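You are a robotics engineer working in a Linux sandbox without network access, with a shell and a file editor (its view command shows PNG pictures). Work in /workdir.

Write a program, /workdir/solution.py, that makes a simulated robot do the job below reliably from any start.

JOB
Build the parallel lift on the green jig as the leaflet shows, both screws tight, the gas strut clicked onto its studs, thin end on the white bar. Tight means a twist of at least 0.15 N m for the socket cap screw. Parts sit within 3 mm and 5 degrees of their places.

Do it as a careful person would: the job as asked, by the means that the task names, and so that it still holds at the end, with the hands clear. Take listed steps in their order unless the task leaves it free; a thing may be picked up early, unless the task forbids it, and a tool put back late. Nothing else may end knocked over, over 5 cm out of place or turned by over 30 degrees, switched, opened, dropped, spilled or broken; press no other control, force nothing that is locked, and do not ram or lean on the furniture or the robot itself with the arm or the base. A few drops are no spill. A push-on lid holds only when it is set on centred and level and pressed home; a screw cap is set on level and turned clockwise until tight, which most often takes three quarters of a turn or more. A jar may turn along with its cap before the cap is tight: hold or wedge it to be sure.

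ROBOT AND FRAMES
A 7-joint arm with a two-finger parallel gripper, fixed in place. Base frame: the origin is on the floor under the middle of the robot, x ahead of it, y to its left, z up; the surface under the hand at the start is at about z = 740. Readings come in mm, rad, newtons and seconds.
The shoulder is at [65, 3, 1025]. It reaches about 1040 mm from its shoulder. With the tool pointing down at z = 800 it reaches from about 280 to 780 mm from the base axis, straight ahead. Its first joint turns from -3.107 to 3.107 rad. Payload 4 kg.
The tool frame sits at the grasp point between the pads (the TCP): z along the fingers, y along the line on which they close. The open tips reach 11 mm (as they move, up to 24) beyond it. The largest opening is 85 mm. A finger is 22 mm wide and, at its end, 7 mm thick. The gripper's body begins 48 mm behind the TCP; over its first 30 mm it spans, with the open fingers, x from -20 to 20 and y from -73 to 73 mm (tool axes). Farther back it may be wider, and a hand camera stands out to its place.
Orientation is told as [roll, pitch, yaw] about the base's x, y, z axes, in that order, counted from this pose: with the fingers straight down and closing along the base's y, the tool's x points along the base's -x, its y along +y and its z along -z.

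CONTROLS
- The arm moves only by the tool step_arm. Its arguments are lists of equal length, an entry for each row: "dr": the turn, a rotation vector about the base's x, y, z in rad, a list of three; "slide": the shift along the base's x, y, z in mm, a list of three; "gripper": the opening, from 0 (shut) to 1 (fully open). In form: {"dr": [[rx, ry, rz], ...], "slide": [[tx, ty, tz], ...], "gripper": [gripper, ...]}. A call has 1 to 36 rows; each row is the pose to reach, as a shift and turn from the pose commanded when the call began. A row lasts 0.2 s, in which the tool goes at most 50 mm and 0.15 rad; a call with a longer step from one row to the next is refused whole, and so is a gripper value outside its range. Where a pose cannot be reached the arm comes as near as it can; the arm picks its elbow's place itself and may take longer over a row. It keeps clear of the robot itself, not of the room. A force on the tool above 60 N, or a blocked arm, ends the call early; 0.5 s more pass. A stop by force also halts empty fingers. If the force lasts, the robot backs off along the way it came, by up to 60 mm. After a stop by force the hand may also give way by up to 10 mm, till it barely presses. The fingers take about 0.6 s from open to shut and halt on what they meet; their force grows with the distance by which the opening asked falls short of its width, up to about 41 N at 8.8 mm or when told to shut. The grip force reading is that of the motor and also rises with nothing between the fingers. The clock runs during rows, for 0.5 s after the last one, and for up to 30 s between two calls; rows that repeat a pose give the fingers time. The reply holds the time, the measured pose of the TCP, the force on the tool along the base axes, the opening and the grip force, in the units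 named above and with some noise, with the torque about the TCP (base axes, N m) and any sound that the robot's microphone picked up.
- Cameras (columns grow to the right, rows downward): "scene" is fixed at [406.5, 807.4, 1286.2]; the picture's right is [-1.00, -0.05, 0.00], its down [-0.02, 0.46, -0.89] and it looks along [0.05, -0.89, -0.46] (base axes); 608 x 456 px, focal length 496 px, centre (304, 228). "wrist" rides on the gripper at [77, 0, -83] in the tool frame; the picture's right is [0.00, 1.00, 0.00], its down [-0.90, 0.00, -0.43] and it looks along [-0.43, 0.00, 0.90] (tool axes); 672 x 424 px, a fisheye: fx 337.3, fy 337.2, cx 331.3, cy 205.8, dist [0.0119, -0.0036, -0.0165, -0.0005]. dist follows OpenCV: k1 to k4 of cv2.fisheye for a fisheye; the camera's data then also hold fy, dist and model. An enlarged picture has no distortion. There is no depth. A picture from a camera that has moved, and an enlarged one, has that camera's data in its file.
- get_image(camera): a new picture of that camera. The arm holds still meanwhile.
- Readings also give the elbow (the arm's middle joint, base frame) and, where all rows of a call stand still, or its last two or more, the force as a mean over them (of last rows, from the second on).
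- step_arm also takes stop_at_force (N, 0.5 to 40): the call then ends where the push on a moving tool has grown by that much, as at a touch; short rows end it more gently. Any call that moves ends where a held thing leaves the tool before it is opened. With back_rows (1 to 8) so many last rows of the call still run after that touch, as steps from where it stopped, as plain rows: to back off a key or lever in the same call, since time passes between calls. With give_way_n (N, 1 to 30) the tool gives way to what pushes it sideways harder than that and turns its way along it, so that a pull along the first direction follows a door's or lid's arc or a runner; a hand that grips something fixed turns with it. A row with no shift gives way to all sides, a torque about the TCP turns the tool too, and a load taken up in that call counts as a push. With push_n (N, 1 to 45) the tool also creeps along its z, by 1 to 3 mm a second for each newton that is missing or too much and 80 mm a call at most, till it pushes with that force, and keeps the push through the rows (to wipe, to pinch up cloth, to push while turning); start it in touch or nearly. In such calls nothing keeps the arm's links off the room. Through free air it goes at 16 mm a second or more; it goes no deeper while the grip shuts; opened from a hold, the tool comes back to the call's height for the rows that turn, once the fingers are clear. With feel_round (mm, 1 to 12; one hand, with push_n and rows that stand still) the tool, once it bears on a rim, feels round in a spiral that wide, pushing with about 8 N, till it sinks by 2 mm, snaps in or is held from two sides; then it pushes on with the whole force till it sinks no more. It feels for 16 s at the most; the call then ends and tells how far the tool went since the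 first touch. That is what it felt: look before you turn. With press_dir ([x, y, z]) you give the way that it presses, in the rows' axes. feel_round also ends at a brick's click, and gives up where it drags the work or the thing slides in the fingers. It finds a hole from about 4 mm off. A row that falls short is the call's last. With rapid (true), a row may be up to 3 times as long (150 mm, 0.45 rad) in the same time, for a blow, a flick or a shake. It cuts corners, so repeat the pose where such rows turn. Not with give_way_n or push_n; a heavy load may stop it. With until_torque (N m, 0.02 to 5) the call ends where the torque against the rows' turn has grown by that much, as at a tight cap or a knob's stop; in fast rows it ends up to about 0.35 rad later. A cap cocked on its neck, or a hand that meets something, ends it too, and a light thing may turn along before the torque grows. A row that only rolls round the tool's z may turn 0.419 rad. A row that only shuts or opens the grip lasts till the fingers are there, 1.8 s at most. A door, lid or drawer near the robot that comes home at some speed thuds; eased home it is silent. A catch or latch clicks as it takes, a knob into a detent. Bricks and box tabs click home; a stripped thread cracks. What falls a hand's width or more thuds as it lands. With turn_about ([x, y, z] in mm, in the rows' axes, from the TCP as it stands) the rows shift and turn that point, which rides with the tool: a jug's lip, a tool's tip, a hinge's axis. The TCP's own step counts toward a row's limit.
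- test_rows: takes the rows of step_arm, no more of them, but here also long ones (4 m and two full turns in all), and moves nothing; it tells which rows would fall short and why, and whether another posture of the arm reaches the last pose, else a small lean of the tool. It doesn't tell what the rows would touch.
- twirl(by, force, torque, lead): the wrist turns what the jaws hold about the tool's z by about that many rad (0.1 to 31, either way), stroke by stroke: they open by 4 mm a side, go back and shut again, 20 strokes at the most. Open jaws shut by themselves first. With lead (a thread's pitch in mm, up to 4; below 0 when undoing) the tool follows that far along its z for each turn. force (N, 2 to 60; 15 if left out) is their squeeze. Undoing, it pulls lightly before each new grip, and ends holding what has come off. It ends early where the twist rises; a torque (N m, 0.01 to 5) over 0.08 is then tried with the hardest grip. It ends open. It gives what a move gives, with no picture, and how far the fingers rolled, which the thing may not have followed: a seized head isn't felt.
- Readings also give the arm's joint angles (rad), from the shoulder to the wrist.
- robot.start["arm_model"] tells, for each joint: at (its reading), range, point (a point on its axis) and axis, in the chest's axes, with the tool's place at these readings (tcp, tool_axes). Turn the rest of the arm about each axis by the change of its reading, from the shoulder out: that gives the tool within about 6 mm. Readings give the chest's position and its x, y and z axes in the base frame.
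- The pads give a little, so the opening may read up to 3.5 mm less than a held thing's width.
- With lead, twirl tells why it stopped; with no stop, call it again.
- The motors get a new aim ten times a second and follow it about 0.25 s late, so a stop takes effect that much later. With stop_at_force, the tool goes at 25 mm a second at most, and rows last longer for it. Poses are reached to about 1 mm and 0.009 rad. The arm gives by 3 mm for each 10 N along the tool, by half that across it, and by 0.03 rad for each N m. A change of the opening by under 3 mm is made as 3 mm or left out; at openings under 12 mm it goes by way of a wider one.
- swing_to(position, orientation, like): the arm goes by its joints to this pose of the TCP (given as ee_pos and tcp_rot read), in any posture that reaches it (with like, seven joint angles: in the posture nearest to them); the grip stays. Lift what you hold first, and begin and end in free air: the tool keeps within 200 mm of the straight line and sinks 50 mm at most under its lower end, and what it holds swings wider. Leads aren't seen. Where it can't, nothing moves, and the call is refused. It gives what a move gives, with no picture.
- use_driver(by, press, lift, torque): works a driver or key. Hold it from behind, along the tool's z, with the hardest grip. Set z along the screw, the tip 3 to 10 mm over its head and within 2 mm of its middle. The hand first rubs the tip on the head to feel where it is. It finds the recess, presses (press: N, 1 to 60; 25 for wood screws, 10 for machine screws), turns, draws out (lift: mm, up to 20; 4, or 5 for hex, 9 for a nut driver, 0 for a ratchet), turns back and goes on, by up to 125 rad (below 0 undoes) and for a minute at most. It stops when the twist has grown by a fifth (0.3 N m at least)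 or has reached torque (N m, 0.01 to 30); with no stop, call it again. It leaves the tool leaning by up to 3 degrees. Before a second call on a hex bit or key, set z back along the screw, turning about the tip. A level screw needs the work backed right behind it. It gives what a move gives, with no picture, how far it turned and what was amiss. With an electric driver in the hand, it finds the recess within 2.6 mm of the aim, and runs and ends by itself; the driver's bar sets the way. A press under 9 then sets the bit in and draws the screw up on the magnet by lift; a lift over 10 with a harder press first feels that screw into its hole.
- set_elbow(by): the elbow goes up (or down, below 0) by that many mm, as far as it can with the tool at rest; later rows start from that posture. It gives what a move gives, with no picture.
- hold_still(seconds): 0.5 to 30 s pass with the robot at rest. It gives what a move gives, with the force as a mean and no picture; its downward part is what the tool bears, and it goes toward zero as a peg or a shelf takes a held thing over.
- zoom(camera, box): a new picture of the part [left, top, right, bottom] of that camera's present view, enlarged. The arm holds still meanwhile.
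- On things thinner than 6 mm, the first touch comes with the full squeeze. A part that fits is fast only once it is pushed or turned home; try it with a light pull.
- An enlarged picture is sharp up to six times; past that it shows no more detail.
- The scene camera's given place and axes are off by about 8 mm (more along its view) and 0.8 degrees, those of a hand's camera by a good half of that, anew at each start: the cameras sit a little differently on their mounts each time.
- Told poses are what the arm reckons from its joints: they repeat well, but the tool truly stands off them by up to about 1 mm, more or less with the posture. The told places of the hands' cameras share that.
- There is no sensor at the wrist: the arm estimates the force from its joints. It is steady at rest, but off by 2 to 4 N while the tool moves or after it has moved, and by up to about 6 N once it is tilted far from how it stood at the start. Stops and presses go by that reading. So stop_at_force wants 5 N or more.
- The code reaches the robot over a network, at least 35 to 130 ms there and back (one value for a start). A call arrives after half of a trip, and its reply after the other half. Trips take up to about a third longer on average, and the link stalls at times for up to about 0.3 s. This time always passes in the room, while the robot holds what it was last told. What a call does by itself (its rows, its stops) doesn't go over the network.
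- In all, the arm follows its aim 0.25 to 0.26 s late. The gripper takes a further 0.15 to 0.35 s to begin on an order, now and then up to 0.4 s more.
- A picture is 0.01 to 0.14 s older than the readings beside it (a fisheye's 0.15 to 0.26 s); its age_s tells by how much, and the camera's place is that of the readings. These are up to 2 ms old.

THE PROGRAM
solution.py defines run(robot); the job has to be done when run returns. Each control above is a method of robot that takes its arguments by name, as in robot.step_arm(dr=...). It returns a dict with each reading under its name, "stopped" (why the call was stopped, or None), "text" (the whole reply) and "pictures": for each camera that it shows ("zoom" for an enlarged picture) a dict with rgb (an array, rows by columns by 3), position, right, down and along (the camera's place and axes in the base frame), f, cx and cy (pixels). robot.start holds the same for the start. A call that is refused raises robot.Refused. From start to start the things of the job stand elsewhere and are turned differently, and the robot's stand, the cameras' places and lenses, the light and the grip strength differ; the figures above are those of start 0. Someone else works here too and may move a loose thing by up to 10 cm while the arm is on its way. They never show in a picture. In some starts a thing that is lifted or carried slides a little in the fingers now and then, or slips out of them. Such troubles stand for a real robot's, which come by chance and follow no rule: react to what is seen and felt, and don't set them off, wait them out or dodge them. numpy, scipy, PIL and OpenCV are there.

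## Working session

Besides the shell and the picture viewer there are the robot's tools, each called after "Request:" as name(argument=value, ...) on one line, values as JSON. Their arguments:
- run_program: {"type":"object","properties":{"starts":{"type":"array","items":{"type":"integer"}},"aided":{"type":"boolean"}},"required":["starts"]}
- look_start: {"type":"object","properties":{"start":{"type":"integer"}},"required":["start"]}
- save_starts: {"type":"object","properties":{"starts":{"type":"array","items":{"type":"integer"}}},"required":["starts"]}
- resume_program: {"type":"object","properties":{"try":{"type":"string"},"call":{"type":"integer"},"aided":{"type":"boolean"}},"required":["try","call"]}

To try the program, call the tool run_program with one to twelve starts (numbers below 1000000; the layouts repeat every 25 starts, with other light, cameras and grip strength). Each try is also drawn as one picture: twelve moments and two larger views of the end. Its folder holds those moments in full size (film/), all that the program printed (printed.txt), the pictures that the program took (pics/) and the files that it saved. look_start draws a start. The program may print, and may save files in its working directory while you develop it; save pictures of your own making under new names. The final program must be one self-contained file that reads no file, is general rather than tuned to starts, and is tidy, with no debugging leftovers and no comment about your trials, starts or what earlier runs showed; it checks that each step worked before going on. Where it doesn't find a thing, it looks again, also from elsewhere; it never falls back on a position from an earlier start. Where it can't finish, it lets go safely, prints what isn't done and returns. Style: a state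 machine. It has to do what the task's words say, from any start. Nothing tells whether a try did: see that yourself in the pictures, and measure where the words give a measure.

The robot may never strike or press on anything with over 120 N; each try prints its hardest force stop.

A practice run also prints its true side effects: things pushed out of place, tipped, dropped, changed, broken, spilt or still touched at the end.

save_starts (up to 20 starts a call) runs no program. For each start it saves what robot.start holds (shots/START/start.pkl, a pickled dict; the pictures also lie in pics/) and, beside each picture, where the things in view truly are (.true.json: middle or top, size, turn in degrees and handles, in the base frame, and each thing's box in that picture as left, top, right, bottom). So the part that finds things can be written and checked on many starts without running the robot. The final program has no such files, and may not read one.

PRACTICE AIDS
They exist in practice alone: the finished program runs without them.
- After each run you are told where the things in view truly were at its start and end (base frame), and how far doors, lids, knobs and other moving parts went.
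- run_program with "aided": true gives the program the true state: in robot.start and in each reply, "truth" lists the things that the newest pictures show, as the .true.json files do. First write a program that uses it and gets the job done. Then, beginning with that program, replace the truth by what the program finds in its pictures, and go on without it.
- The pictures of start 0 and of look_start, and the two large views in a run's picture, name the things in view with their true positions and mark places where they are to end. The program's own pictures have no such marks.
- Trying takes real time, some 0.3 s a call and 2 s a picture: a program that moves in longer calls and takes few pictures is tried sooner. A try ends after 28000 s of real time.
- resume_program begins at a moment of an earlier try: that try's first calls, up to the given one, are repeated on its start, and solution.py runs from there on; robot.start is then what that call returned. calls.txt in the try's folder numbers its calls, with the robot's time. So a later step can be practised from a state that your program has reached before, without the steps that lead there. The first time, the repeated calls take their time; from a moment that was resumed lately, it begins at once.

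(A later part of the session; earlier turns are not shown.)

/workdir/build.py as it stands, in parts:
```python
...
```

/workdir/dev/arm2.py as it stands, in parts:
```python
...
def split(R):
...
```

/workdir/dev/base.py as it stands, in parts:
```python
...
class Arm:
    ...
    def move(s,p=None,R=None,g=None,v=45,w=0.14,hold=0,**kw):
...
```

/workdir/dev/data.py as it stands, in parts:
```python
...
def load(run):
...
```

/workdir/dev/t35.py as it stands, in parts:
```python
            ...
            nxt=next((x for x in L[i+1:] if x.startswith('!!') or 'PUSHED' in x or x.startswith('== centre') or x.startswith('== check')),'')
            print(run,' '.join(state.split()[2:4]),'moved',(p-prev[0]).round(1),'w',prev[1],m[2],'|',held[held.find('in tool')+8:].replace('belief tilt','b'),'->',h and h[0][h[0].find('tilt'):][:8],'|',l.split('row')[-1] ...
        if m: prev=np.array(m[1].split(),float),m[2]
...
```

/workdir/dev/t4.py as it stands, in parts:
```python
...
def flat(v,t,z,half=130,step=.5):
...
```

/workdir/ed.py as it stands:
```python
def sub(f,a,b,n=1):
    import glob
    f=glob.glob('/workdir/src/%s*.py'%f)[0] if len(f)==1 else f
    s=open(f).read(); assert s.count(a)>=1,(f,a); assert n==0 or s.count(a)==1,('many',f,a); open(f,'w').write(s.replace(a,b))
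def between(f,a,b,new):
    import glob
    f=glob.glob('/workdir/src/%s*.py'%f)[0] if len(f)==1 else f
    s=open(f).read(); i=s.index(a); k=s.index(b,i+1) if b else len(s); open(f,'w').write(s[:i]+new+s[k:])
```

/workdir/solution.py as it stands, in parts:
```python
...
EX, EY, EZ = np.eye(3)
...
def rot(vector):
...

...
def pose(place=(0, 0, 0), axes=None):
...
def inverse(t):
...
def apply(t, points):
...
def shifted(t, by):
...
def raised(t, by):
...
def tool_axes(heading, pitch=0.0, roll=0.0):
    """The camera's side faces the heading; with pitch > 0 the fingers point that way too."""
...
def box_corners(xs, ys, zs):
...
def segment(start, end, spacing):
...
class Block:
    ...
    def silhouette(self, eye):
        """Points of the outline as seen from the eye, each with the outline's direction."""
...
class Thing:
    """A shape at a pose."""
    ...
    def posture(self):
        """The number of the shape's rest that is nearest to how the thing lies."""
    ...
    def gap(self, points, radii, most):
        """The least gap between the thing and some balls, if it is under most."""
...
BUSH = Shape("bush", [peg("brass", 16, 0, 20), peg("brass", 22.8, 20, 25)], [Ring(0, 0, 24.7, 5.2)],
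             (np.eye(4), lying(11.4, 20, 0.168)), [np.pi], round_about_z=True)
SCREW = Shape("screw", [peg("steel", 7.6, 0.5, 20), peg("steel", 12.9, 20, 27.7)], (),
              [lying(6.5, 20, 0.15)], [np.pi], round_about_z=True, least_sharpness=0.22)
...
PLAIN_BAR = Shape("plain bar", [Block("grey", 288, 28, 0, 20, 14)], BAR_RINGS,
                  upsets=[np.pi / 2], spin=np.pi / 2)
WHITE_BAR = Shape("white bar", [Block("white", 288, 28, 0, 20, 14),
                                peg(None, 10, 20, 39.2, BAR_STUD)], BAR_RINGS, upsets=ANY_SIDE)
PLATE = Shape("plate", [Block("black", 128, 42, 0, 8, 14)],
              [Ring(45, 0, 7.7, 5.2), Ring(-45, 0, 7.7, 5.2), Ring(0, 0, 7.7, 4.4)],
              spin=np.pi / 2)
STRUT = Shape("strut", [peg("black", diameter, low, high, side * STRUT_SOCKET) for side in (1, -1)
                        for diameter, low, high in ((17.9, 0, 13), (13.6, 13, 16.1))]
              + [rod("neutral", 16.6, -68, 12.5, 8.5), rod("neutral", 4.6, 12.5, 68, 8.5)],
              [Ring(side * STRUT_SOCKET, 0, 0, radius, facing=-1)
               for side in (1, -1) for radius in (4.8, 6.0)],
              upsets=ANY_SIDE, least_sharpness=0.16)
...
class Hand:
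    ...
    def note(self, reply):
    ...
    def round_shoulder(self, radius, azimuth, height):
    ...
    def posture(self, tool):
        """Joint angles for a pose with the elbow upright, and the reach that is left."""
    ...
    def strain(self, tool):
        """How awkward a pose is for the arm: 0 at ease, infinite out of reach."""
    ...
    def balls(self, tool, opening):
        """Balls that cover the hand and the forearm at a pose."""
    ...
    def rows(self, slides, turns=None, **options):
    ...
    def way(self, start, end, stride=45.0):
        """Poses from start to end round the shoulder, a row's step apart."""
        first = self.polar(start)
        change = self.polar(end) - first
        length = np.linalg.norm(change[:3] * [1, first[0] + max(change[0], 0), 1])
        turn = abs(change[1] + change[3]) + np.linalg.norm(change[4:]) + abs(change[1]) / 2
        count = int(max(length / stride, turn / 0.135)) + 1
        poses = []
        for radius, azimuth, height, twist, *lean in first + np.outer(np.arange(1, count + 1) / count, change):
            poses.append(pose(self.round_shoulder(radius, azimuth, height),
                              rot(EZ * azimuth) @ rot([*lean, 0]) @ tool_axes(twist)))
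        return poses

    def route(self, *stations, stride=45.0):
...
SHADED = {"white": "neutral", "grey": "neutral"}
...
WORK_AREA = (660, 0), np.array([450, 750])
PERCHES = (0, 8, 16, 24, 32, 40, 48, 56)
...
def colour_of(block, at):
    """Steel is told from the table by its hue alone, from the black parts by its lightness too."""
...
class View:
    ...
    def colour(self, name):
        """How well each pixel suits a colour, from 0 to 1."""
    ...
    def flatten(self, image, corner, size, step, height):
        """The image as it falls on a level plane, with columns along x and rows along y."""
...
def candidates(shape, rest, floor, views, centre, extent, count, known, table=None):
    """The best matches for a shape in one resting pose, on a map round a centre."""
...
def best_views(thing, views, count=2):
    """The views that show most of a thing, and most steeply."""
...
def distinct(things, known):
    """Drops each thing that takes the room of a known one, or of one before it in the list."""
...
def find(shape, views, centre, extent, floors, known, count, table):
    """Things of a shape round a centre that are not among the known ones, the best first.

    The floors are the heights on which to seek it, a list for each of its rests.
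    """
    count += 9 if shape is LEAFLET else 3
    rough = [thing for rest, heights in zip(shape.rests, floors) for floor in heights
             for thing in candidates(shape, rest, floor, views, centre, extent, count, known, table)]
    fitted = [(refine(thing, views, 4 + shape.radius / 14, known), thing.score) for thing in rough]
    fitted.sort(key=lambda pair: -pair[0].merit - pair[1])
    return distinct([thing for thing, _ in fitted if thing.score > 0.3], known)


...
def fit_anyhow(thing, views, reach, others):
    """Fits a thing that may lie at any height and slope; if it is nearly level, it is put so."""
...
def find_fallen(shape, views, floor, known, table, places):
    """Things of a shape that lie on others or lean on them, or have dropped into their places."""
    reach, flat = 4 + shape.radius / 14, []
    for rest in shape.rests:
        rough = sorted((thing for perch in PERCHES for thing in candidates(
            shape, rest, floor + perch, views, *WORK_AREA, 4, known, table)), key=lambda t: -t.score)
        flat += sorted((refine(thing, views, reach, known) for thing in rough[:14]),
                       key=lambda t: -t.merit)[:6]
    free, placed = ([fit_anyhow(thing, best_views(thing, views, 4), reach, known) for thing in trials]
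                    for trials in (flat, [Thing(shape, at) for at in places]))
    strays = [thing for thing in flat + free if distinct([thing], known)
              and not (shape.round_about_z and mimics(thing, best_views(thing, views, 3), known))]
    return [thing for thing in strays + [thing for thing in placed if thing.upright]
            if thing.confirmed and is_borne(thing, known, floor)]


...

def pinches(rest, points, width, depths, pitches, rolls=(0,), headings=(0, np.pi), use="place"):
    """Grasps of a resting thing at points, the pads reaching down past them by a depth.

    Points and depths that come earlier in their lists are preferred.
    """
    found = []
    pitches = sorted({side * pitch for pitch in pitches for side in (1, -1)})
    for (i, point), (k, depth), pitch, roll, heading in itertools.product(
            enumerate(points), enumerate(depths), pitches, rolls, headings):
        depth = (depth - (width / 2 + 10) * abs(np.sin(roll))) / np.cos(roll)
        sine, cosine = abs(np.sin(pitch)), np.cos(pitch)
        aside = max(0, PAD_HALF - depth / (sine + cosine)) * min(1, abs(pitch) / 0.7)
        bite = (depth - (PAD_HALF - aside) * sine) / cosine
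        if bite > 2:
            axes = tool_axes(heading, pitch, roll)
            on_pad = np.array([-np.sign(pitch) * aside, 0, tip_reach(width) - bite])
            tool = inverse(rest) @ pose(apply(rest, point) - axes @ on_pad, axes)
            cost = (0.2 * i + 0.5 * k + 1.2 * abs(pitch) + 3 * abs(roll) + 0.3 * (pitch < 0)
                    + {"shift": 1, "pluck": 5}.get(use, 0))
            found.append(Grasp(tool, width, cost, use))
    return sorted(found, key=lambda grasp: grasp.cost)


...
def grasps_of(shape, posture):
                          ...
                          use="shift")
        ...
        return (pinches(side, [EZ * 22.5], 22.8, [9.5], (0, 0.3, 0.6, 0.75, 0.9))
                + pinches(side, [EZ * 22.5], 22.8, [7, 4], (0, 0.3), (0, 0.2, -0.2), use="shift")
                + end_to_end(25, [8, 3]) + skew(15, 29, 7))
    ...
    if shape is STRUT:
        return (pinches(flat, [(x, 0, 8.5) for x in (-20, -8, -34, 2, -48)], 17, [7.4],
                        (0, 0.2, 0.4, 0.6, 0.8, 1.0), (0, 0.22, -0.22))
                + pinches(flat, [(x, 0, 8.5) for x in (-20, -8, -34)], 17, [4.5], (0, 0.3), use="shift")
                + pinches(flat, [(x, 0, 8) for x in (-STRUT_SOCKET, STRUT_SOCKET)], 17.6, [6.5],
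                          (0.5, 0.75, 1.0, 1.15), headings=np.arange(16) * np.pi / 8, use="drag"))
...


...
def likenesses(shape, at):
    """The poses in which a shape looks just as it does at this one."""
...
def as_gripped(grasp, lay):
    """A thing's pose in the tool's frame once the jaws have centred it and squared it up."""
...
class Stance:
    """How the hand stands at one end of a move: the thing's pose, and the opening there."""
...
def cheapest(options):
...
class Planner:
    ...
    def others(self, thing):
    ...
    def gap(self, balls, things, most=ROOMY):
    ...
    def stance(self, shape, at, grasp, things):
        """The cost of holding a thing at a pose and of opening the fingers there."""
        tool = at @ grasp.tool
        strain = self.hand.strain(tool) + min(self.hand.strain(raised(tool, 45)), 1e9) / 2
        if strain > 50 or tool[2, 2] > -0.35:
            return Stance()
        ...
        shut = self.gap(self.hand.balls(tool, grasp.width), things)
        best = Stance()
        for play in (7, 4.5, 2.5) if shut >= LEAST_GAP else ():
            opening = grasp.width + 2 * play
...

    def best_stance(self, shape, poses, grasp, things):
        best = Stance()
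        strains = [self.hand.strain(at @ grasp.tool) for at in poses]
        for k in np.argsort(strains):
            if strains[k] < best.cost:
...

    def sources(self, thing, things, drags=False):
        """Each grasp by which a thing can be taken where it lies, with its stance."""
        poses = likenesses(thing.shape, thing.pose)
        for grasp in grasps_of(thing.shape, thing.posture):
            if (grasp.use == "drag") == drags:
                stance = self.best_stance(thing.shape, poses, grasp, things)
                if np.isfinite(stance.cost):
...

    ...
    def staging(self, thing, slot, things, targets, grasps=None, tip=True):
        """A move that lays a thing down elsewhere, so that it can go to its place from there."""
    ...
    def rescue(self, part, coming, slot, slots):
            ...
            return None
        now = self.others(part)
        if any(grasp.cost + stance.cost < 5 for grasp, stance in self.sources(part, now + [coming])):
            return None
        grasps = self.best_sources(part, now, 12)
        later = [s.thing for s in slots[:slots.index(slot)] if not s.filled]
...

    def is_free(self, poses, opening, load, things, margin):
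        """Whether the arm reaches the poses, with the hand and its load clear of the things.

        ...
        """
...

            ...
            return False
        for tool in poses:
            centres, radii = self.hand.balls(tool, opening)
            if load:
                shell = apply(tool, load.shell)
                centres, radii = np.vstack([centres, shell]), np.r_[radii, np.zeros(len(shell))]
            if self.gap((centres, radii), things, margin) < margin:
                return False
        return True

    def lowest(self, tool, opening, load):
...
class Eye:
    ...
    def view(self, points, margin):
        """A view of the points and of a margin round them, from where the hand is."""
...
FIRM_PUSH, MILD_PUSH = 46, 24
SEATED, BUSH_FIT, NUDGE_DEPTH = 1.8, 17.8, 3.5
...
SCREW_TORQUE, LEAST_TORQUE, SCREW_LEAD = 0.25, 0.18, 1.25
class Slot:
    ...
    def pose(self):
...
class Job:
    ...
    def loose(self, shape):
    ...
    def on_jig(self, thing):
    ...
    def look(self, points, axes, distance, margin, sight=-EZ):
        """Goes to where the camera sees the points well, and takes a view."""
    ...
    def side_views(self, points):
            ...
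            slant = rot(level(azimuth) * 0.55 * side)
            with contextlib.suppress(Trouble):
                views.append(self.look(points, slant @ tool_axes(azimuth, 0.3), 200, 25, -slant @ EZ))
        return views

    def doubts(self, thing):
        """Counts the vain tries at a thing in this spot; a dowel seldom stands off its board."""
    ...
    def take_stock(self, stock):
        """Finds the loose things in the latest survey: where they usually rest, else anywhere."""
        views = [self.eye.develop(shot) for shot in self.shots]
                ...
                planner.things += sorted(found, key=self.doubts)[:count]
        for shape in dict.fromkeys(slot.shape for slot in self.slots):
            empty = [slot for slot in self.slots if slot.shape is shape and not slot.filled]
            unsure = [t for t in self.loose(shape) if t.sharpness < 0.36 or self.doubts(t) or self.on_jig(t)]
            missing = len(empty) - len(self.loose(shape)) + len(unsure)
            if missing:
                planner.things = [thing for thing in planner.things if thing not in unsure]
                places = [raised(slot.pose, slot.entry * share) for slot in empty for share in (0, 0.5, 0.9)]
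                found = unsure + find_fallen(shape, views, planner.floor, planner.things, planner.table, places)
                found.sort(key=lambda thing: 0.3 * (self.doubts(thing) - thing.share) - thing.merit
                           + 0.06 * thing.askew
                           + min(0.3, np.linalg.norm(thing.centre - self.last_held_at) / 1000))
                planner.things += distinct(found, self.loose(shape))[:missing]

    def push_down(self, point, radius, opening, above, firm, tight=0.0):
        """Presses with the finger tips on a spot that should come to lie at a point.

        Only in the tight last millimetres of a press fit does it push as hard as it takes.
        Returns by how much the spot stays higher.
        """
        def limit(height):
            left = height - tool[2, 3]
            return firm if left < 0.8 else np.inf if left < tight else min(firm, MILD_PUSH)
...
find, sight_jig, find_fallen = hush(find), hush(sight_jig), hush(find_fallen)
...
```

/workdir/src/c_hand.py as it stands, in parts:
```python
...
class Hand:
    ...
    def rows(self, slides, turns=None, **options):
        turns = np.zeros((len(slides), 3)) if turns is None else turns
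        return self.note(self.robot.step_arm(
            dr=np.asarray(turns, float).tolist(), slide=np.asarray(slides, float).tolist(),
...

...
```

```bash
cd /workdir && awk '/== take screw 1/{f=1} f&&/== tighten/{exit} f' runs/043_start64/log.txt | grep -v " zoom " | awk '/HELD/{sub(/.*HELD socket cap screw/,""); printf "   %s", $0; next} {printf "\n%s", $0}' | sed -E 's/ j2 [-0-9.]+//; s/step_arm //; s/belief tilt/b/; s/yaw [-0-9.]+ //; s/ +/ /g' | cut -c1-170 | awk 'NR<30 || (NR>72 && NR<125)'
```

```text
== take screw 1 after call 996
 #997 n8 pos [ 468.1 -229.1 798.7] F [ 0.7 -1.8 1.4] w 26.8 
 fit r3.0 f4 screw [ 455.92 -234.79 745.42] sc 0.30 sh 0.18 wk 0.00 share 1.00 moved [ 0.27 -0.27 0.44] turn 1.2 pics [135, 136]
 fit r0.5 f- screw [ 456.1 -234.79 745.42] sc 0.14 sh 0.18 wk 0.00 share 1.00 moved [0.18 0. 0. ] turn 0.5 pics [136]
 #999 n5 pos [ 468.7 -229.2 784.8] F [ 1.1 -2.2 2.9] w 26.8 
 #1000 n9 {'stop_at_force': 8.0} pos [ 468.4 -229.1 767.4] F [ 2. -1.7 2.2] w 26.8 
 #1001 n2 pos [ 468.5 -229.4 767.4] F [ 0.5 -2.4 3.2] w 12.8 
 #1002 n1 pos [ 468.6 -228.9 782.9] F [ 1.3 -2.6 2.2] w 12.8 at [455.0, -235.0, 760.0] in tool [-0.93 0.17 1.19] tilt 76 b 81
 #1003 n10 pos [ 548.1 -229.2 783.8] F [ 1.3 -1.7 2.6] w 12.8 at [535.0, -235.0, 761.0] in tool [-0.39 0.1 0.95] tilt 76 b 81
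== aim screw 1 after call 1003
 #1004 n29 pos [739.4 146.4 840.4] F [ 2.1 -1.8 3.6] w 12.8 at [747.0, 127.0, 823.0] in tool [-0.02 0.37 1.29] tilt 5 b 0
 fit r4.0 f2 plate [735.2 74.83 788.92] sc 0.52 sh 0.40 wk 0.00 share 0.31 moved [1.64 0.06 0. ] turn 0.0 pics [137]
 fit r1.8 f2 mark [735.22 74.96 792.62] sc 0.00 sh 0.50 wk 0.00 share 1.00 moved [0.02 0.13 0. ] turn 0.0 pics [137]
 SLIDE 0.0
 SPOILT screw 1 [ 2.4 -0.65 0. ]
== insert screw 1 after call 1006
 #1007 n8 pos [730.2 92.4 828.3] F [ 2.3 -3.6 2.7] w 12.8 at [738.0, 73.0, 811.0] in tool [0.1 0.19 1.32] tilt 5 b 0
 #1008 n1 pos [730.4 92.5 826.1] F [ 0.6 -3.7 4.7] w 12.8 at [738.0, 73.0, 809.0] in tool [0.29 0.42 1.26] tilt 5 b 0
 #1009 n1 pos [730.3 92.5 825.3] F [ 0.2 -2.7 5.4] w 12.8 at [738.0, 74.0, 808.0] in tool [-0.29 -0.07 0.51] tilt 6 b 0
 #1010 n1 pos [730.2 92.5 825.3] F [ 0.2 -2.2 8.1] w 12.8 at [738.0, 74.0, 808.0] in tool [-0.37 -0.05 0.51] tilt 6 b 0
 #1011 n1 pos [730.1 92.6 825.2] F [-0.8 -2. 12.2] w 12.8 at [738.0, 74.0, 808.0] in tool [-0.36 -0.13 0.55] tilt 6 b 1
 #1012 n1 pos [730.5 92.1 825.4] F [ 0.7 -2.2 3.8] w 12.8 at [738.0, 73.0, 808.0] in tool [-0.17 0.35 0.99] tilt 5 b 0
 #1013 n1 pos [730.5 91.8 827.3] F [ 1.6 -1.2 1.6] w 12.8 at [738.0, 73.0, 810.0] in tool [-0.18 0.24 0.7 ] tilt 5 b 0
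 #1014 n4 pos [730.4 92.8 828.3] F [ 2.1 -1.4 3.2] w 12.8 at [738.0, 74.0, 811.0] in tool [-0.17 0.19 0.73] tilt 5 b 0
 #1015 n4 pos [729.9 92.4 827.8] F [ 3. -0.7 4.2] w 12.8 at [738.0, 73.0, 811.0] in tool [ 0.58 -0.04 1.22] tilt 5 b 0
 #1016 n1 pos [729.9 92.6 825.7] F [ 2.8 -1.4 1.6] w 12.8 at [738.0, 74.0, 808.0] in tool [-0.51 -0.41 0.9 ] tilt 5 b 0
 #1017 n1 pos [729.9 92.7 825.4] F [ 1.8 -1.4 4.6] w 12.8 at [738.0, 74.0, 808.0] in tool [-0.3 -0.36 0.84] tilt 6 b 0
 #1018 n1 pos [729.7 92.8 825.3] F [ 1.7 -1. 9.4] w 12.8 at [738.0, 74.0, 808.0] in tool [-0.22 -0.39 0.93] tilt 6 b 0
 #1062 n1 pos [728.9 94.8 825.2] F [ 5. -1.9 4.5] w 12.8 at [737.0, 76.0, 808.0] in tool [ 0.05 -0.18 0.89] tilt 5 b 0
 #1063 n1 pos [729. 94.7 827.4] F [ 2.1 -1.8 3.6] w 12.8 at [737.0, 76.0, 810.0] in tool [-0.19 -0.13 0.84] tilt 5 b 0
 #1064 n4 pos [730.6 91.2 827.9] F [ 2.6 -2.5 2.8] w 12.8 at [739.0, 72.0, 811.0] in tool [ 0.39 -0.4 1.18] tilt 6 b 0
 #1065 n4 pos [731.2 90.1 827.9] F [ 3.8 -1.3 3. ] w 12.8 at [739.0, 71.0, 811.0] in tool [0.26 0.11 0.88] tilt 6 b 0
 #1066 n1 pos [730.9 91.2 825.6] F [ 2.8 -2. 4.4] w 12.8 at [739.0, 72.0, 808.0] in tool [-0.3 -0.13 1.34] tilt 6 b 0
 #1067 n1 pos [730.9 90.8 825.3] F [ 1.8 -1.8 7.6] w 12.8 at [739.0, 72.0, 808.0] in tool [-0.25 -0.29 0.86] tilt 6 b 0
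 #1068 n1 pos [730.9 90.9 825.2] F [ 0.7 -1.6 11.1] w 12.8 at [739.0, 72.0, 808.0] in tool [-0.22 -0.23 0.88] tilt 6 b 1
 #1069 n1 pos [731. 90.7 825.3] F [ 3.5 -2.9 5.2] w 12.8 at [739.0, 72.0, 808.0] in tool [-0.27 -0.22 0.75] tilt 6 b 0
 #1070 n1 pos [731.1 90.8 827.2] F [ 3.2 -2. 2.6] w 12.8 at [739.0, 72.0, 810.0] in tool [-0.11 -0.09 0.78] tilt 6 b 0
!! insert Trouble('the screw 1 does not go in')
== recover screw 1 after call 1070
 #1071 n2 pos [730.8 90.6 848. ] F [ 3.4 -2.6 1.8] w 12.8 at [739.0, 72.0, 831.0] in tool [ 0.05 -0.44 0.63] tilt 6 b 0
 #1072 set_elbow n0 {'by': 200} pos [730.9 90.6 848.8] F [ 2.1 -3.3 1.8] w 12.8 at [739.0, 72.0, 832.0] in tool [ 0.17 -0.37 0.51] tilt 6 b 0
== aim screw 1 after call 1072
 #1073 n6 pos [738.8 146.5 840.7] F [ 2.8 -3.5 1.9] w 12.8 at [747.0, 128.0, 823.0] in tool [-0.53 -0.44 0.86] tilt 5 b 0
 fit r4.0 f2 plate [735.35 75.02 788.92] sc 0.54 sh 0.44 wk 0.00 share 0.30 moved [1.79 0.25 0. ] turn 0.0 pics [139]
 fit r1.8 f2 mark [735.34 75.12 792.62] sc 0.00 sh 0.54 wk 0.00 share 1.00 moved [-0.01 0.1 0. ] turn 0.0 pics [139]
 SLIDE 0.0
== insert screw 1 after call 1075
 #1076 n8 pos [728.2 93.1 827.1] F [ 2.5 -1.3 3.5] w 12.8 at [736.0, 74.0, 810.0] in tool [ 0.13 -0.06 0.97] tilt 5 b 0
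 #1077 n4 pos [727.9 92.9 828.1] F [ 4.9 -0.7 4.8] w 12.8 at [736.0, 74.0, 811.0] in tool [ 0.1 -0.23 0.91] tilt 5 b 0
 #1078 n1 pos [728.1 93.1 825.6] F [ 2.8 -1.4 2.5] w 12.8 at [736.0, 74.0, 808.0] in tool [-0.32 0.08 1.2 ] tilt 5 b 0
 #1079 n1 pos [728.1 93.5 824.5] F [ 2.5 -1.3 5.6] w 12.8 at [736.0, 74.0, 807.0] in tool [-0.14 0.2 1.49] tilt 6 b 0
 #1080 n1 pos [727.2 93.6 819.8] F [ 2.4 -0.8 2.2] w 12.8 at [735.0, 75.0, 802.0] in tool [-0.65 -0.04 0.84] tilt 5 b 0
 #1081 n1 pos [727.3 93. 818.2] F [1.4 0.1 3.8] w 12.8 at [735.0, 74.0, 801.0] in tool [0.03 0.22 0.91] tilt 5 b 0
 #1082 n1 pos [727.2 93.1 817.4] F [ 3.2 -0.8 4. ] w 12.8 at [735.0, 74.0, 800.0] in tool [-0.1 0.12 1.11] tilt 5 b 0
 #1083 n1 pos [727.2 93.1 817.1] F [ 3.3 -0.9 4.1] w 12.8 at [735.0, 74.0, 800.0] in tool [0.13 0.17 0.97] tilt 5 b 0
== leave_in_place screw 1 after call 1083
 #1084 n2 pos [727.2 93.2 817.2] F [ 3.8 -1.1 3.9] w 26.8 at [732.0, 75.0, 799.0] in tool [-1.66 2.58 -0.43] tilt 20 b 0
 #1085 n2 pos [727.5 93.2 837.6] F [ 2. -2.7 4.2] w 26.8 
== choose screw 1 after call 1085
 #1086 set_elbow n0 {'by': 200} pos [727.8 93.1 837.5] F [ 2.4 -1.3 3.2] w 26.8 
 move screw [ 455.92 -234.79 745.42] final cost 0.6+0.5+2.0 open 27 27 from [468.26 -0.51 766.9 0.91 -0.2 0.15] to [674.28 0.14 817.87 -1.32 -1.13 -0.3 ]
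```

```bash
cd /workdir && python - <<'E'
from ed import sub
sub('g','[max(7, 0.55 * self.push), self.push])','[min(RIM_PUSH, self.push), self.push])')
sub('g','FIRM_PUSH, MILD_PUSH = 46, 24','FIRM_PUSH, MILD_PUSH, RIM_PUSH = 46, 24, 10')
E
python build.py final; awk 'length>100{print FILENAME":"FNR": "$0}' src/*.py | sed 's/src\///' ; python - <<'E'
import re,ast,collections
s=open('/workdir/solution.py').read(); t=ast.parse(s)
names=set()
for n in ast.walk(t):
    if isinstance(n,(ast.FunctionDef,ast.ClassDef)): names.add(n.name)
    if isinstance(n,ast.Name) and isinstance(n.ctx,ast.Store): names.add(n.id)
    if isinstance(n,ast.Attribute) and isinstance(n.ctx,ast.Store): names.add(n.attr)
    if isinstance(n,ast.arg): names.add(n.arg)
loads=collections.Counter([n.id for n in ast.walk(t) if isinstance(n,ast.Name) and isinstance(n.ctx,ast.Load)]+[n.attr for n in ast.walk(t) if isinstance(n,ast.Attribute) and isinstance(n.ctx,ast.Load)])
print('never read:',[n for n in names if not loads[n]])
for f in ast.walk(t):
    if isinstance(f,ast.FunctionDef):
        used={n.id for n in ast.walk(f) if isinstance(n,ast.Name) and isinstance(n.ctx,ast.Load)}
        un=[a.arg for a in f.args.args if a.arg not in used and a.arg!='self']+[n.id for n in ast.walk(f) if isinstance(n,ast.Name) and isinstance(n.ctx,ast.Store) and n.id not in used and n.id!='_']
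        if un: print(f.name,un)
E
```

```text
b_shapes.py:18:         self.shell = apply(self.frame, np.vstack([self.rim[::3] + z for z in segment(-ends, ends, 12)]))
c_hand.py:156:         for radius, azimuth, height, twist, *lean in first + np.outer(np.arange(1, count + 1) / count, change):
d_vision.py:106:         plane = self.camera[:3, :3].T @ np.c_[EX * step, EY * step, np.r_[corner, height] - self.eye]
d_vision.py:125:         pieces = [(*block.silhouette(eye), SHADED.get(block.colour, colour_of(block, thing.pose)) or "")
d_vision.py:149:         return self.uv[:, None] + np.multiply.outer(self.scale, offsets)[..., None] * self.outward[:, None]
d_vision.py:252:         total += steep * view.flatten(clear * (2 * view.colour(colour) - 1), corner, size, step, height)
d_vision.py:423:              for thing in candidates(shape, rest, floor, views, centre, extent, count, known, table)]
d_vision.py:455:     """Whether all views show a piece of a known thing, like it in colour, just where it seems to be."""
d_vision.py:468:             shape, rest, floor + perch, views, *WORK_AREA, 4, known, table)), key=lambda t: -t.score)
d_vision.py:471:     free, placed = ([fit_anyhow(thing, best_views(thing, views, 4), reach, known) for thing in trials]
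d_vision.py:484:         trials += [near for near in find(thing.shape, views, thing.centre, 45, floors, others, 0, None)
d_vision.py:504:     return flat if near or flat.sharpness > 0.88 * free.sharpness and flat.share > 0.8 * free.share else free
e_planner.py:56:                    width, [7.4, 4.5], (0, 0.3, 0.6, 0.8, 1.0), (0, 0.15, -0.15, 0.3, -0.3), use="tip")
e_planner.py:84:                 + pinches(side, [EZ * 25, EZ * 12, EZ * 42], 10, [4.2, 2.8], (0, 0.3), (0, 0.2, -0.2),
e_planner.py:94:         return (pinches(side, [EZ * 25], 13, [6.0], (0, 0.25, 0.5, 0.75, 0.84, 0.95), (0, 0.15, -0.15))
e_planner.py:101:                 + pinches(flat, points[:3], 42, [9.5, 13], (0, 0.3, 0.6), (0.14, -0.14, 0.28, -0.28),
e_planner.py:106:                 + pinches(flat, [(x, 0, 8.5) for x in (-20, -8, -34)], 17, [4.5], (0, 0.3), use="shift")
e_planner.py:111:             + pinches(flat, [(x, 0, 10) for x in (110, -110, 55, -55)], 28, [8.5], (0, 0.3, 0.6, 0.9),
e_planner.py:120:         plumb = apply(thing.pose @ block.frame, share * longest) + np.outer(np.arange(0, 40, 0.3), EZ)
e_planner.py:203:                     and self.gap(balls, [Thing(shape, at)]) > (1.5 if grasp.use in ("place", "drag") else -3)):
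e_planner.py:228:         return sorted(self.sources(thing, things, drags), key=lambda p: p[0].cost + p[1].cost)[:count]
e_planner.py:240:                         thing.shape, likenesses(thing.shape, raised(slot.pose, short)), grasp, things)
e_planner.py:244:                 source = self.best_stance(thing.shape, likenesses(thing.shape, thing.pose), grasp, things)
e_planner.py:265:             laid = Thing(thing.shape, shifted(at, (spot - apply(at, thing.shape.centre)) * [1, 1, 0]))
e_planner.py:337:         staged = cheapest(self.staging(part, slot, self.others(part), targets[part]) for part in parts)
e_planner.py:351:         if any(grasp.cost + stance.cost < 5 for grasp, stance in self.sources(part, now + [coming])):
e_planner.py:379:         return min((centres[:, 2] - radii).min(), apply(tool, load.shell)[:, 2].min() if load else np.inf)
e_planner.py:382:         """Poses by which a load that could roll gets away from the table's edge before it goes up."""
e_planner.py:397:         if self.lowest(hand.pose, opening, load) > self.floor + 70 < self.lowest(end, opening, load):
e_planner.py:400:         for height, pull in sorted(itertools.product((76, 100, 130, 170, 220, 290), (0, 40, 100, 180, 280)),
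e_planner.py:412:                 return [t for t, after in zip(high, high[1:] + [end]) if not np.allclose(t, after)] + [end]
e_planner.py:421:                 (0, 0.15, -0.15, 0.3, -0.3, 0.5, 0.75), (1, 0.85, 1.25), (0.08, 0.2, 0.32, 0.44, 0.54),
e_planner.py:450:             cost = self.hand.strain(tool) + self.hand.strain(raised(tool, 40)) / 2 + 4 * pitch + 0.1 * abs(k)
g_job.py:117:         opening = self.hand.opening if self.load else max(self.hand.opening, self.hand.asked_opening)
g_job.py:130:         return (5.0 if grasp.use == "pluck" else grasp.width - 4.0) < self.hand.opening < grasp.width + 2.5
g_job.py:148:                 views.append(self.look(points, slant @ tool_axes(azimuth, 0.3), 200, 25, -slant @ EZ))
g_job.py:172:             unsure = [t for t in self.loose(shape) if t.sharpness < 0.36 or self.doubts(t) or self.on_jig(t)]
g_job.py:176:                 places = [raised(slot.pose, slot.entry * share) for slot in empty for share in (0, 0.5, 0.9)]
g_job.py:177:                 found = unsure + find_fallen(shape, views, planner.floor, planner.things, planner.table, places)
g_job.py:302:                 self.views.append(self.look(point + box_corners((-30, 30), (-30, 30), [0]), axes, 215, 55))
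g_job.py:401:         hand.rows([-NUDGE_DEPTH * EZ] * 2 + list(segment(np.zeros(3), shift, 2.5) - NUDGE_DEPTH * EZ))
g_job.py:430:         self.load = Thing(part.shape, as_gripped(move.grasp, inverse(before) @ part.pose @ likeness))
g_job.py:613:             stop = hand.note(self.robot.twirl(by=25, force=15, torque=SCREW_TORQUE, lead=SCREW_LEAD))["stopped"]
g_job.py:642:         """Gets clear; a part still in the hand is tried again or put away, else all is seen anew."""
never read: ['__init__', '_']
```

```bash
cd /workdir && cat > /tmp/e3.py <<'E'
from ed import sub
sub('b','''        self.shell = apply(self.frame, np.vstack([self.rim[::3] + z for z in segment(-ends, ends, 12)]))
''','''        layers = [self.rim[::3] + z for z in segment(-ends, ends, 12)]
        self.shell = apply(self.frame, np.vstack(layers))
''')
sub('c','''        poses = []
        for radius, azimuth, height, twist, *lean in first + np.outer(np.arange(1, count + 1) / count, change):
            poses.append(pose(self.round_shoulder(radius, azimuth, height),
                              rot(EZ * azimuth) @ rot([*lean, 0]) @ tool_axes(twist)))
        return poses
''','''        steps = first + np.outer(np.arange(1, count + 1) / count, change)
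        return [pose(self.round_shoulder(radius, azimuth, height),
                     rot(EZ * azimuth) @ rot([*lean, 0]) @ tool_axes(twist))
                for radius, azimuth, height, twist, *lean in steps]
''')
sub('d','''        plane = self.camera[:3, :3].T @ np.c_[EX * step, EY * step, np.r_[corner, height] - self.eye]
''','''        origin = np.r_[corner, height] - self.eye
        plane = self.camera[:3, :3].T @ np.c_[EX * step, EY * step, origin]
''')
sub('d','''        pieces = [(*block.silhouette(eye), SHADED.get(block.colour, colour_of(block, thing.pose)) or "")
''','''        pieces = [(*block.silhouette(eye),
                   SHADED.get(block.colour, colour_of(block, thing.pose)) or "")
''')
sub('d','''        return self.uv[:, None] + np.multiply.outer(self.scale, offsets)[..., None] * self.outward[:, None]
''','''        pixels = np.multiply.outer(self.scale, offsets)
        return self.uv[:, None] + pixels[..., None] * self.outward[:, None]
''')
sub('d','''        total += steep * view.flatten(clear * (2 * view.colour(colour) - 1), corner, size, step, height)
''','''        votes = clear * (2 * view.colour(colour) - 1)
        total += steep * view.flatten(votes, corner, size, step, height)
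''')
sub('d','''    rough = [thing for rest, heights in zip(shape.rests, floors) for floor in heights
             for thing in candidates(shape, rest, floor, views, centre, extent, count, known, table)]
''','''    rough = []
    for rest, heights in zip(shape.rests, floors):
        for floor in heights:
            rough += candidates(shape, rest, floor, views, centre, extent, count, known, table)
''')
sub('d','''"""Whether all views show a piece of a known thing, like it in colour, just where it seems to be."""''',
'''"""Whether all views show a like-coloured piece of a known thing just where it seems to be."""''')
sub('d','''        rough = sorted((thing for perch in PERCHES for thing in candidates(
            shape, rest, floor + perch, views, *WORK_AREA, 4, known, table)), key=lambda t: -t.score)
''','''        rough = []
        for perch in PERCHES:
            rough += candidates(shape, rest, floor + perch, views, *WORK_AREA, 4, known, table)
        rough.sort(key=lambda t: -t.score)
''')
sub('d','''    free, placed = ([fit_anyhow(thing, best_views(thing, views, 4), reach, known) for thing in trials]
''','''    free, placed = ([fit_anyhow(t, best_views(t, views, 4), reach, known) for t in trials]
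''')
sub('d','''        trials += [near for near in find(thing.shape, views, thing.centre, 45, floors, others, 0, None)
                   if np.linalg.norm(near.centre - thing.centre) < 25]
''','''        around = find(thing.shape, views, thing.centre, 45, floors, others, 0, None)
        trials += [near for near in around if np.linalg.norm(near.centre - thing.centre) < 25]
''')
sub('d','''    return flat if near or flat.sharpness > 0.88 * free.sharpness and flat.share > 0.8 * free.share else free
''','''    as_good = flat.sharpness > 0.88 * free.sharpness and flat.share > 0.8 * free.share
    return flat if near or as_good else free
''')
sub('e','''                   width, [7.4, 4.5], (0, 0.3, 0.6, 0.8, 1.0), (0, 0.15, -0.15, 0.3, -0.3), use="tip")
''','''                   width, [7.4, 4.5], (0, 0.3, 0.6, 0.8, 1.0), (0.15, 0.3), use="tip")
''')
sub('e','''def pinches(rest, points, width, depths, pitches, rolls=(0,), headings=(0, np.pi), use="place"):
    """Grasps of a resting thing at points, the pads reaching down past them by a depth.

    Points and depths that come earlier in their lists are preferred.
    """
''','''def pinches(rest, points, width, depths, pitches, rolls=(), headings=(0, np.pi), use="place"):
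    """Grasps of a resting thing at points, the pads reaching down past them by a depth.

    Pitches and rolls count to both sides. Earlier points and depths in the lists are preferred.
    """
''')
sub('e','''    pitches = sorted({side * pitch for pitch in pitches for side in (1, -1)})
''','''    pitches = sorted({side * pitch for pitch in pitches for side in (1, -1)})
    rolls = [0] + [side * roll for roll in rolls for side in (1, -1)]
''')
sub('e','''(0, 0.3), (0, 0.2, -0.2),
                          use="shift")''','''(0, 0.3), [0.2],
                          use="shift")''')
sub('e','''(0, 0.3), (0, 0.2, -0.2), use="shift")''','''(0, 0.3), [0.2], use="shift")''')
sub('e','''0.84, 0.95), (0, 0.15, -0.15))''','''0.84, 0.95), [0.15])''')
sub('e','''                + pinches(flat, points[:3], 42, [9.5, 13], (0, 0.3, 0.6), (0.14, -0.14, 0.28, -0.28),
                          use="shift"))''','''                + pinches(flat, points[:3], 42, [9.5, 13], (0, 0.3, 0.6), (0.14, 0.28),
                          use="shift"))''')
sub('e','''        return (pinches(flat, [(x, 0, 8.5) for x in (-20, -8, -34, 2, -48)], 17, [7.4],
                        (0, 0.2, 0.4, 0.6, 0.8, 1.0), (0, 0.22, -0.22))
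                + pinches(flat, [(x, 0, 8.5) for x in (-20, -8, -34)], 17, [4.5], (0, 0.3), use="shift")
''','''        points = [(x, 0, 8.5) for x in (-20, -8, -34, 2, -48)]
        return (pinches(flat, points, 17, [7.4], (0, 0.2, 0.4, 0.6, 0.8, 1.0), [0.22])
                + pinches(flat, points[:3], 17, [4.5], (0, 0.3), use="shift")
''')
sub('e','''            + pinches(flat, [(x, 0, 10) for x in (110, -110, 55, -55)], 28, [8.5], (0, 0.3, 0.6, 0.9),
                      (0, 0.15, -0.15), use="drag"))''','''            + pinches(flat, [(x, 0, 10) for x in (110, -110, 55, -55)], 28, [8.5],
                      (0, 0.3, 0.6, 0.9), [0.15], use="drag"))''')
sub('e','''        plumb = apply(thing.pose @ block.frame, share * longest) + np.outer(np.arange(0, 40, 0.3), EZ)
''','''        inside = apply(thing.pose @ block.frame, share * longest)
        plumb = inside + np.outer(np.arange(0, 40, 0.3), EZ)
''')
sub('e','''        best = Stance()
        for play in''','''        own_gap = 1.5 if grasp.use in ("place", "drag") else -3
        best = Stance()
        for play in''')
sub('e','''> (1.5 if grasp.use in ("place", "drag") else -3)):''','''> own_gap):''')
sub('e','''        return sorted(self.sources(thing, things, drags), key=lambda p: p[0].cost + p[1].cost)[:count]
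''','''        sources = self.sources(thing, things, drags)
        return sorted(sources, key=lambda pair: pair[0].cost + pair[1].cost)[:count]
''')
# best_stance takes the pose and makes its likenesses itself
sub('e','''    def best_stance(self, shape, poses, grasp, things):
        best = Stance()
        strains = [self.hand.strain(at @ grasp.tool) for at in poses]
''','''    def best_stance(self, shape, at, grasp, things):
        """The cheapest stance at a pose, or at one in which the shape looks the same."""
        best, poses = Stance(), likenesses(shape, at)
        strains = [self.hand.strain(like @ grasp.tool) for like in poses]
''')
sub('e','''        poses = likenesses(thing.shape, thing.pose)
        for grasp in grasps_of''','''        for grasp in grasps_of''')
sub('e','''self.best_stance(thing.shape, poses, grasp, things)''','''self.best_stance(thing.shape, thing.pose, grasp, things)''')
sub('e','''self.best_stance(
                        thing.shape, likenesses(thing.shape, raised(slot.pose, short)), grasp, things)''','''self.best_stance(thing.shape, raised(slot.pose, short), grasp, things)''')
sub('e','''self.best_stance(thing.shape, likenesses(thing.shape, thing.pose), grasp, things)''','''self.best_stance(thing.shape, thing.pose, grasp, things)''')
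sub('e','''self.best_stance(
                        thing.shape, likenesses(thing.shape, raised(at, drop)), grasp, things)''','''self.best_stance(thing.shape, raised(at, drop), grasp, things)''')
sub('e','''            laid = Thing(thing.shape, shifted(at, (spot - apply(at, thing.shape.centre)) * [1, 1, 0]))
''','''            shift = (spot - apply(at, thing.shape.centre)) * [1, 1, 0]
            laid = Thing(thing.shape, shifted(at, shift))
''')
sub('e','''        staged = cheapest(self.staging(part, slot, self.others(part), targets[part]) for part in parts)
''','''        staged = cheapest(self.staging(part, slot, self.others(part), targets[part])
                          for part in parts)
''')
sub('e','''        now = self.others(part)
        if any(grasp.cost + stance.cost < 5 for grasp, stance in self.sources(part, now + [coming])):
''','''        now = self.others(part)
        then = now + [coming]
        if any(grasp.cost + stance.cost < 5 for grasp, stance in self.sources(part, then)):
''')
sub('e','''        centres, radii = self.hand.balls(tool, opening)
        return min((centres[:, 2] - radii).min(), apply(tool, load.shell)[:, 2].min() if load else np.inf)
''','''        """The height of the lowest point of the hand and its load."""
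        centres, radii = self.bulk(tool, opening, load)
        return (centres[:, 2] - radii).min()
''')
sub('e','''        for tool in poses:
            centres, radii = self.hand.balls(tool, opening)
            if load:
                shell = apply(tool, load.shell)
                centres, radii = np.vstack([centres, shell]), np.r_[radii, np.zeros(len(shell))]
            if self.gap((centres, radii), things, margin) < margin:
                return False
        return True
''','''        return all(self.gap(self.bulk(tool, opening, load), things, margin) >= margin
                   for tool in poses)
''')
sub('e','''    def is_free(self, poses''','''    def bulk(self, tool, opening, load):
        """Balls that cover the hand and its load."""
        centres, radii = self.hand.balls(tool, opening)
        shell = apply(tool, load.shell) if load else np.zeros((0, 3))
        return np.vstack([centres, shell]), np.r_[radii, np.zeros(len(shell))]

    def is_free(self, poses''')
sub('e','''"""Poses by which a load that could roll gets away from the table's edge before it goes up."""''','''"""Poses that take a load which could roll away from the table's edge before it goes up."""''')
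sub('e','''        if self.lowest(hand.pose, opening, load) > self.floor + 70 < self.lowest(end, opening, load):
            if self.is_free(hand.way(hand.pose, end, 25), opening, load, self.things, 12):
                return [end]
        for height, pull in sorted(itertools.product((76, 100, 130, 170, 220, 290), (0, 40, 100, 180, 280)),
                                   key=sum):
            ends = []
            for tool in (hand.pose, end):
                rise = max(0, self.floor + height - self.lowest(tool, opening, load))
                clear = max(0, min(rise, self.floor + 68 - self.lowest(tool, opening, load)))
''','''        levels = [self.lowest(tool, opening, load) - self.floor for tool in (hand.pose, end)]
        if min(levels) > 70 and self.is_free(hand.way(hand.pose, end, 25), opening, load,
                                             self.things, 12):
            return [end]
        detours = itertools.product((76, 100, 130, 170, 220, 290), (0, 40, 100, 180, 280))
        for height, pull in sorted(detours, key=sum):
            ends = []
            for tool, low in zip((hand.pose, end), levels):
                rise, clear = max(0, height - low), max(0, 68 - low)
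''')
sub('e','''                return [t for t, after in zip(high, high[1:] + [end]) if not np.allclose(t, after)] + [end]
''','''                legs = zip(high, high[1:] + [end])
                return [start for start, after in legs if not np.allclose(start, after)] + [end]
''')
sub('e','''                (0, 0.15, -0.15, 0.3, -0.3, 0.5, 0.75), (1, 0.85, 1.25), (0.08, 0.2, 0.32, 0.44, 0.54),
                (0, 0.2, -0.2, 0.4, -0.4)):''','''                (0, 0.15, -0.15, 0.3, -0.3, 0.5, 0.75), (1, 0.85, 1.25),
                (0.08, 0.2, 0.32, 0.44, 0.54), (0, 0.2, -0.2, 0.4, -0.4)):''')
sub('e','''            cost = self.hand.strain(tool) + self.hand.strain(raised(tool, 40)) / 2 + 4 * pitch + 0.1 * abs(k)
''','''            cost = (self.hand.strain(tool) + self.hand.strain(raised(tool, 40)) / 2
                    + 4 * pitch + 0.1 * abs(k))
''')
sub('e','''self.hand.strain(tool) + min(self.hand.strain(raised(tool, 45)), 1e9) / 2
        if strain > 50 or''','''self.hand.strain(tool) + self.hand.strain(raised(tool, 45)) / 2
        if np.isinf(strain) or''')
sub('g','''        opening = self.hand.opening if self.load else max(self.hand.opening, self.hand.asked_opening)
''','''        opening = max(self.hand.opening, 0 if self.load else self.hand.asked_opening)
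''')
sub('g','''        return (5.0 if grasp.use == "pluck" else grasp.width - 4.0) < self.hand.opening < grasp.width + 2.5
''','''        least = 5.0 if grasp.use == "pluck" else grasp.width - 4.0
        return least < self.hand.opening < grasp.width + 2.5
''')
sub('g','''            with contextlib.suppress(Trouble):
                views.append(self.look(points, slant @ tool_axes(azimuth, 0.3), 200, 25, -slant @ EZ))
''','''            axes = slant @ tool_axes(azimuth, 0.3)
            with contextlib.suppress(Trouble):
                views.append(self.look(points, axes, 200, 25, -slant @ EZ))
''')
sub('g','''        for shape in dict.fromkeys(slot.shape for slot in self.slots):
            empty = [slot for slot in self.slots if slot.shape is shape and not slot.filled]
            unsure = [t for t in self.loose(shape) if t.sharpness < 0.36 or self.doubts(t) or self.on_jig(t)]
            missing = len(empty) - len(self.loose(shape)) + len(unsure)
            if missing:
                planner.things = [thing for thing in planner.things if thing not in unsure]
                places = [raised(slot.pose, slot.entry * share) for slot in empty for share in (0, 0.5, 0.9)]
                found = unsure + find_fallen(shape, views, planner.floor, planner.things, planner.table, places)
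                found.sort(key=lambda thing: 0.3 * (self.doubts(thing) - thing.share) - thing.merit
                           + 0.06 * thing.askew
                           + min(0.3, np.linalg.norm(thing.centre - self.last_held_at) / 1000))
                planner.things += distinct(found, self.loose(shape))[:missing]
''','''        for shape in dict.fromkeys(slot.shape for slot in self.slots):
            self.seek_missing(shape, views)

    def seek_missing(self, shape, views):
        """Seeks the parts of a shape that were not found, or not surely, in any posture."""
        def unlikeliness(thing):
            return (0.3 * (self.doubts(thing) - thing.share) - thing.merit + 0.06 * thing.askew
                    + min(0.3, np.linalg.norm(thing.centre - self.last_held_at) / 1000))

        planner = self.planner
        empty = [slot for slot in self.slots if slot.shape is shape and not slot.filled]
        unsure = [thing for thing in self.loose(shape)
                  if thing.sharpness < 0.36 or self.doubts(thing) or self.on_jig(thing)]
        missing = len(empty) - len(self.loose(shape)) + len(unsure)
        if missing:
            planner.things = [thing for thing in planner.things if thing not in unsure]
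            places = [raised(slot.pose, slot.entry * k) for slot in empty for k in (0, 0.5, 0.9)]
            fallen = find_fallen(shape, views, planner.floor, planner.things, planner.table, places)
            found = sorted(unsure + fallen, key=unlikeliness)
            planner.things += distinct(found, self.loose(shape))[:missing]
''')
sub('g','''        """Finds the loose things in the latest survey: where they usually rest, else anywhere."""''','''        """Finds the loose things in the latest survey, first where they usually rest."""''')
sub('g','''            with contextlib.suppress(Trouble):
                self.views.append(self.look(point + box_corners((-30, 30), (-30, 30), [0]), axes, 215, 55))
''','''            square = point + box_corners((-30, 30), (-30, 30), [0])
            with contextlib.suppress(Trouble):
                self.views.append(self.look(square, axes, 215, 55))
''')
sub('g','''        hand.rows([-NUDGE_DEPTH * EZ] * 2 + list(segment(np.zeros(3), shift, 2.5) - NUDGE_DEPTH * EZ))
''','''        hand.rows(np.vstack([np.zeros((2, 3)), segment(np.zeros(3), shift, 2.5)]) - NUDGE_DEPTH * EZ)
''')
sub('g','''        hand.rows(np.vstack([np.zeros((2, 3)), segment(np.zeros(3), shift, 2.5)]) - NUDGE_DEPTH * EZ)
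''','''        stroke = np.vstack([np.zeros((2, 3)), segment(np.zeros(3), shift, 2.5)])
        hand.rows(stroke - NUDGE_DEPTH * EZ)
''')
sub('g','''        self.load = Thing(part.shape, as_gripped(move.grasp, inverse(before) @ part.pose @ likeness))
''','''        lay = inverse(before) @ part.pose @ likeness
        self.load = Thing(part.shape, as_gripped(move.grasp, lay))
''')
sub('g','''            stop = hand.note(self.robot.twirl(by=25, force=15, torque=SCREW_TORQUE, lead=SCREW_LEAD))["stopped"]
''','''            reply = self.robot.twirl(by=25, force=15, torque=SCREW_TORQUE, lead=SCREW_LEAD)
            stop = hand.note(reply)["stopped"]
''')
sub('g','''"""Gets clear; a part still in the hand is tried again or put away, else all is seen anew."""''','''"""Gets clear; a part still held is tried again or put away, else all is seen anew."""''')
E
cp solution.py /tmp/sol_before_tidy.py; python /tmp/e3.py && python build.py final; awk 'length>100{print FILENAME":"FNR": "$0}' src/*.py; cat > /tmp/cmp.py <<'E'
import importlib.util,numpy as np
def L(p):
    s=importlib.util.spec_from_file_location('m',p); m=importlib.util.module_from_spec(s); s.loader.exec_module(m); return m
a,b=L('/tmp/sol_before_tidy.py'),L('/workdir/solution.py')
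for n in 'DOWEL BUSH SCREW PLATE STRUT PLAIN_BAR WHITE_BAR'.split():
    for k in range(len(getattr(a,n).rests)):
        A,B=a.grasps_of(getattr(a,n),k),b.grasps_of(getattr(b,n),k)
        print(n,k,len(A),len(B),len(A)==len(B) and all(np.allclose(x.tool,y.tool) for x,y in zip(A,B)))
E
python /tmp/cmp.py
```

```text
DOWEL 0 7 7 True
DOWEL 1 112 112 True
BUSH 0 18 18 True
BUSH 1 182 182 True
BUSH 2 32 32 True
SCREW 0 218 218 True
SCREW 1 32 32 True
PLATE 0 488 548 False
STRUT 0 484 484 True
STRUT 1 228 228 True
STRUT 2 228 228 True
STRUT 3 228 228 True
PLAIN_BAR 0 288 288 True
PLAIN_BAR 1 216 216 True
WHITE_BAR 0 288 288 True
WHITE_BAR 1 216 216 True
WHITE_BAR 2 216 216 True
WHITE_BAR 3 168 168 True
```

```bash
cd /workdir && python build.py final && cp -r src /tmp/src_ctx8_b && cp solution.py /tmp/final_v1.py && md5sum solution.py && grep -c "" solution.py && grep -n "truth\|pickle\|open(" solution.py
```

```text
ac4f6c50b1eee5cb046b9499802feac7  solution.py
2306
```

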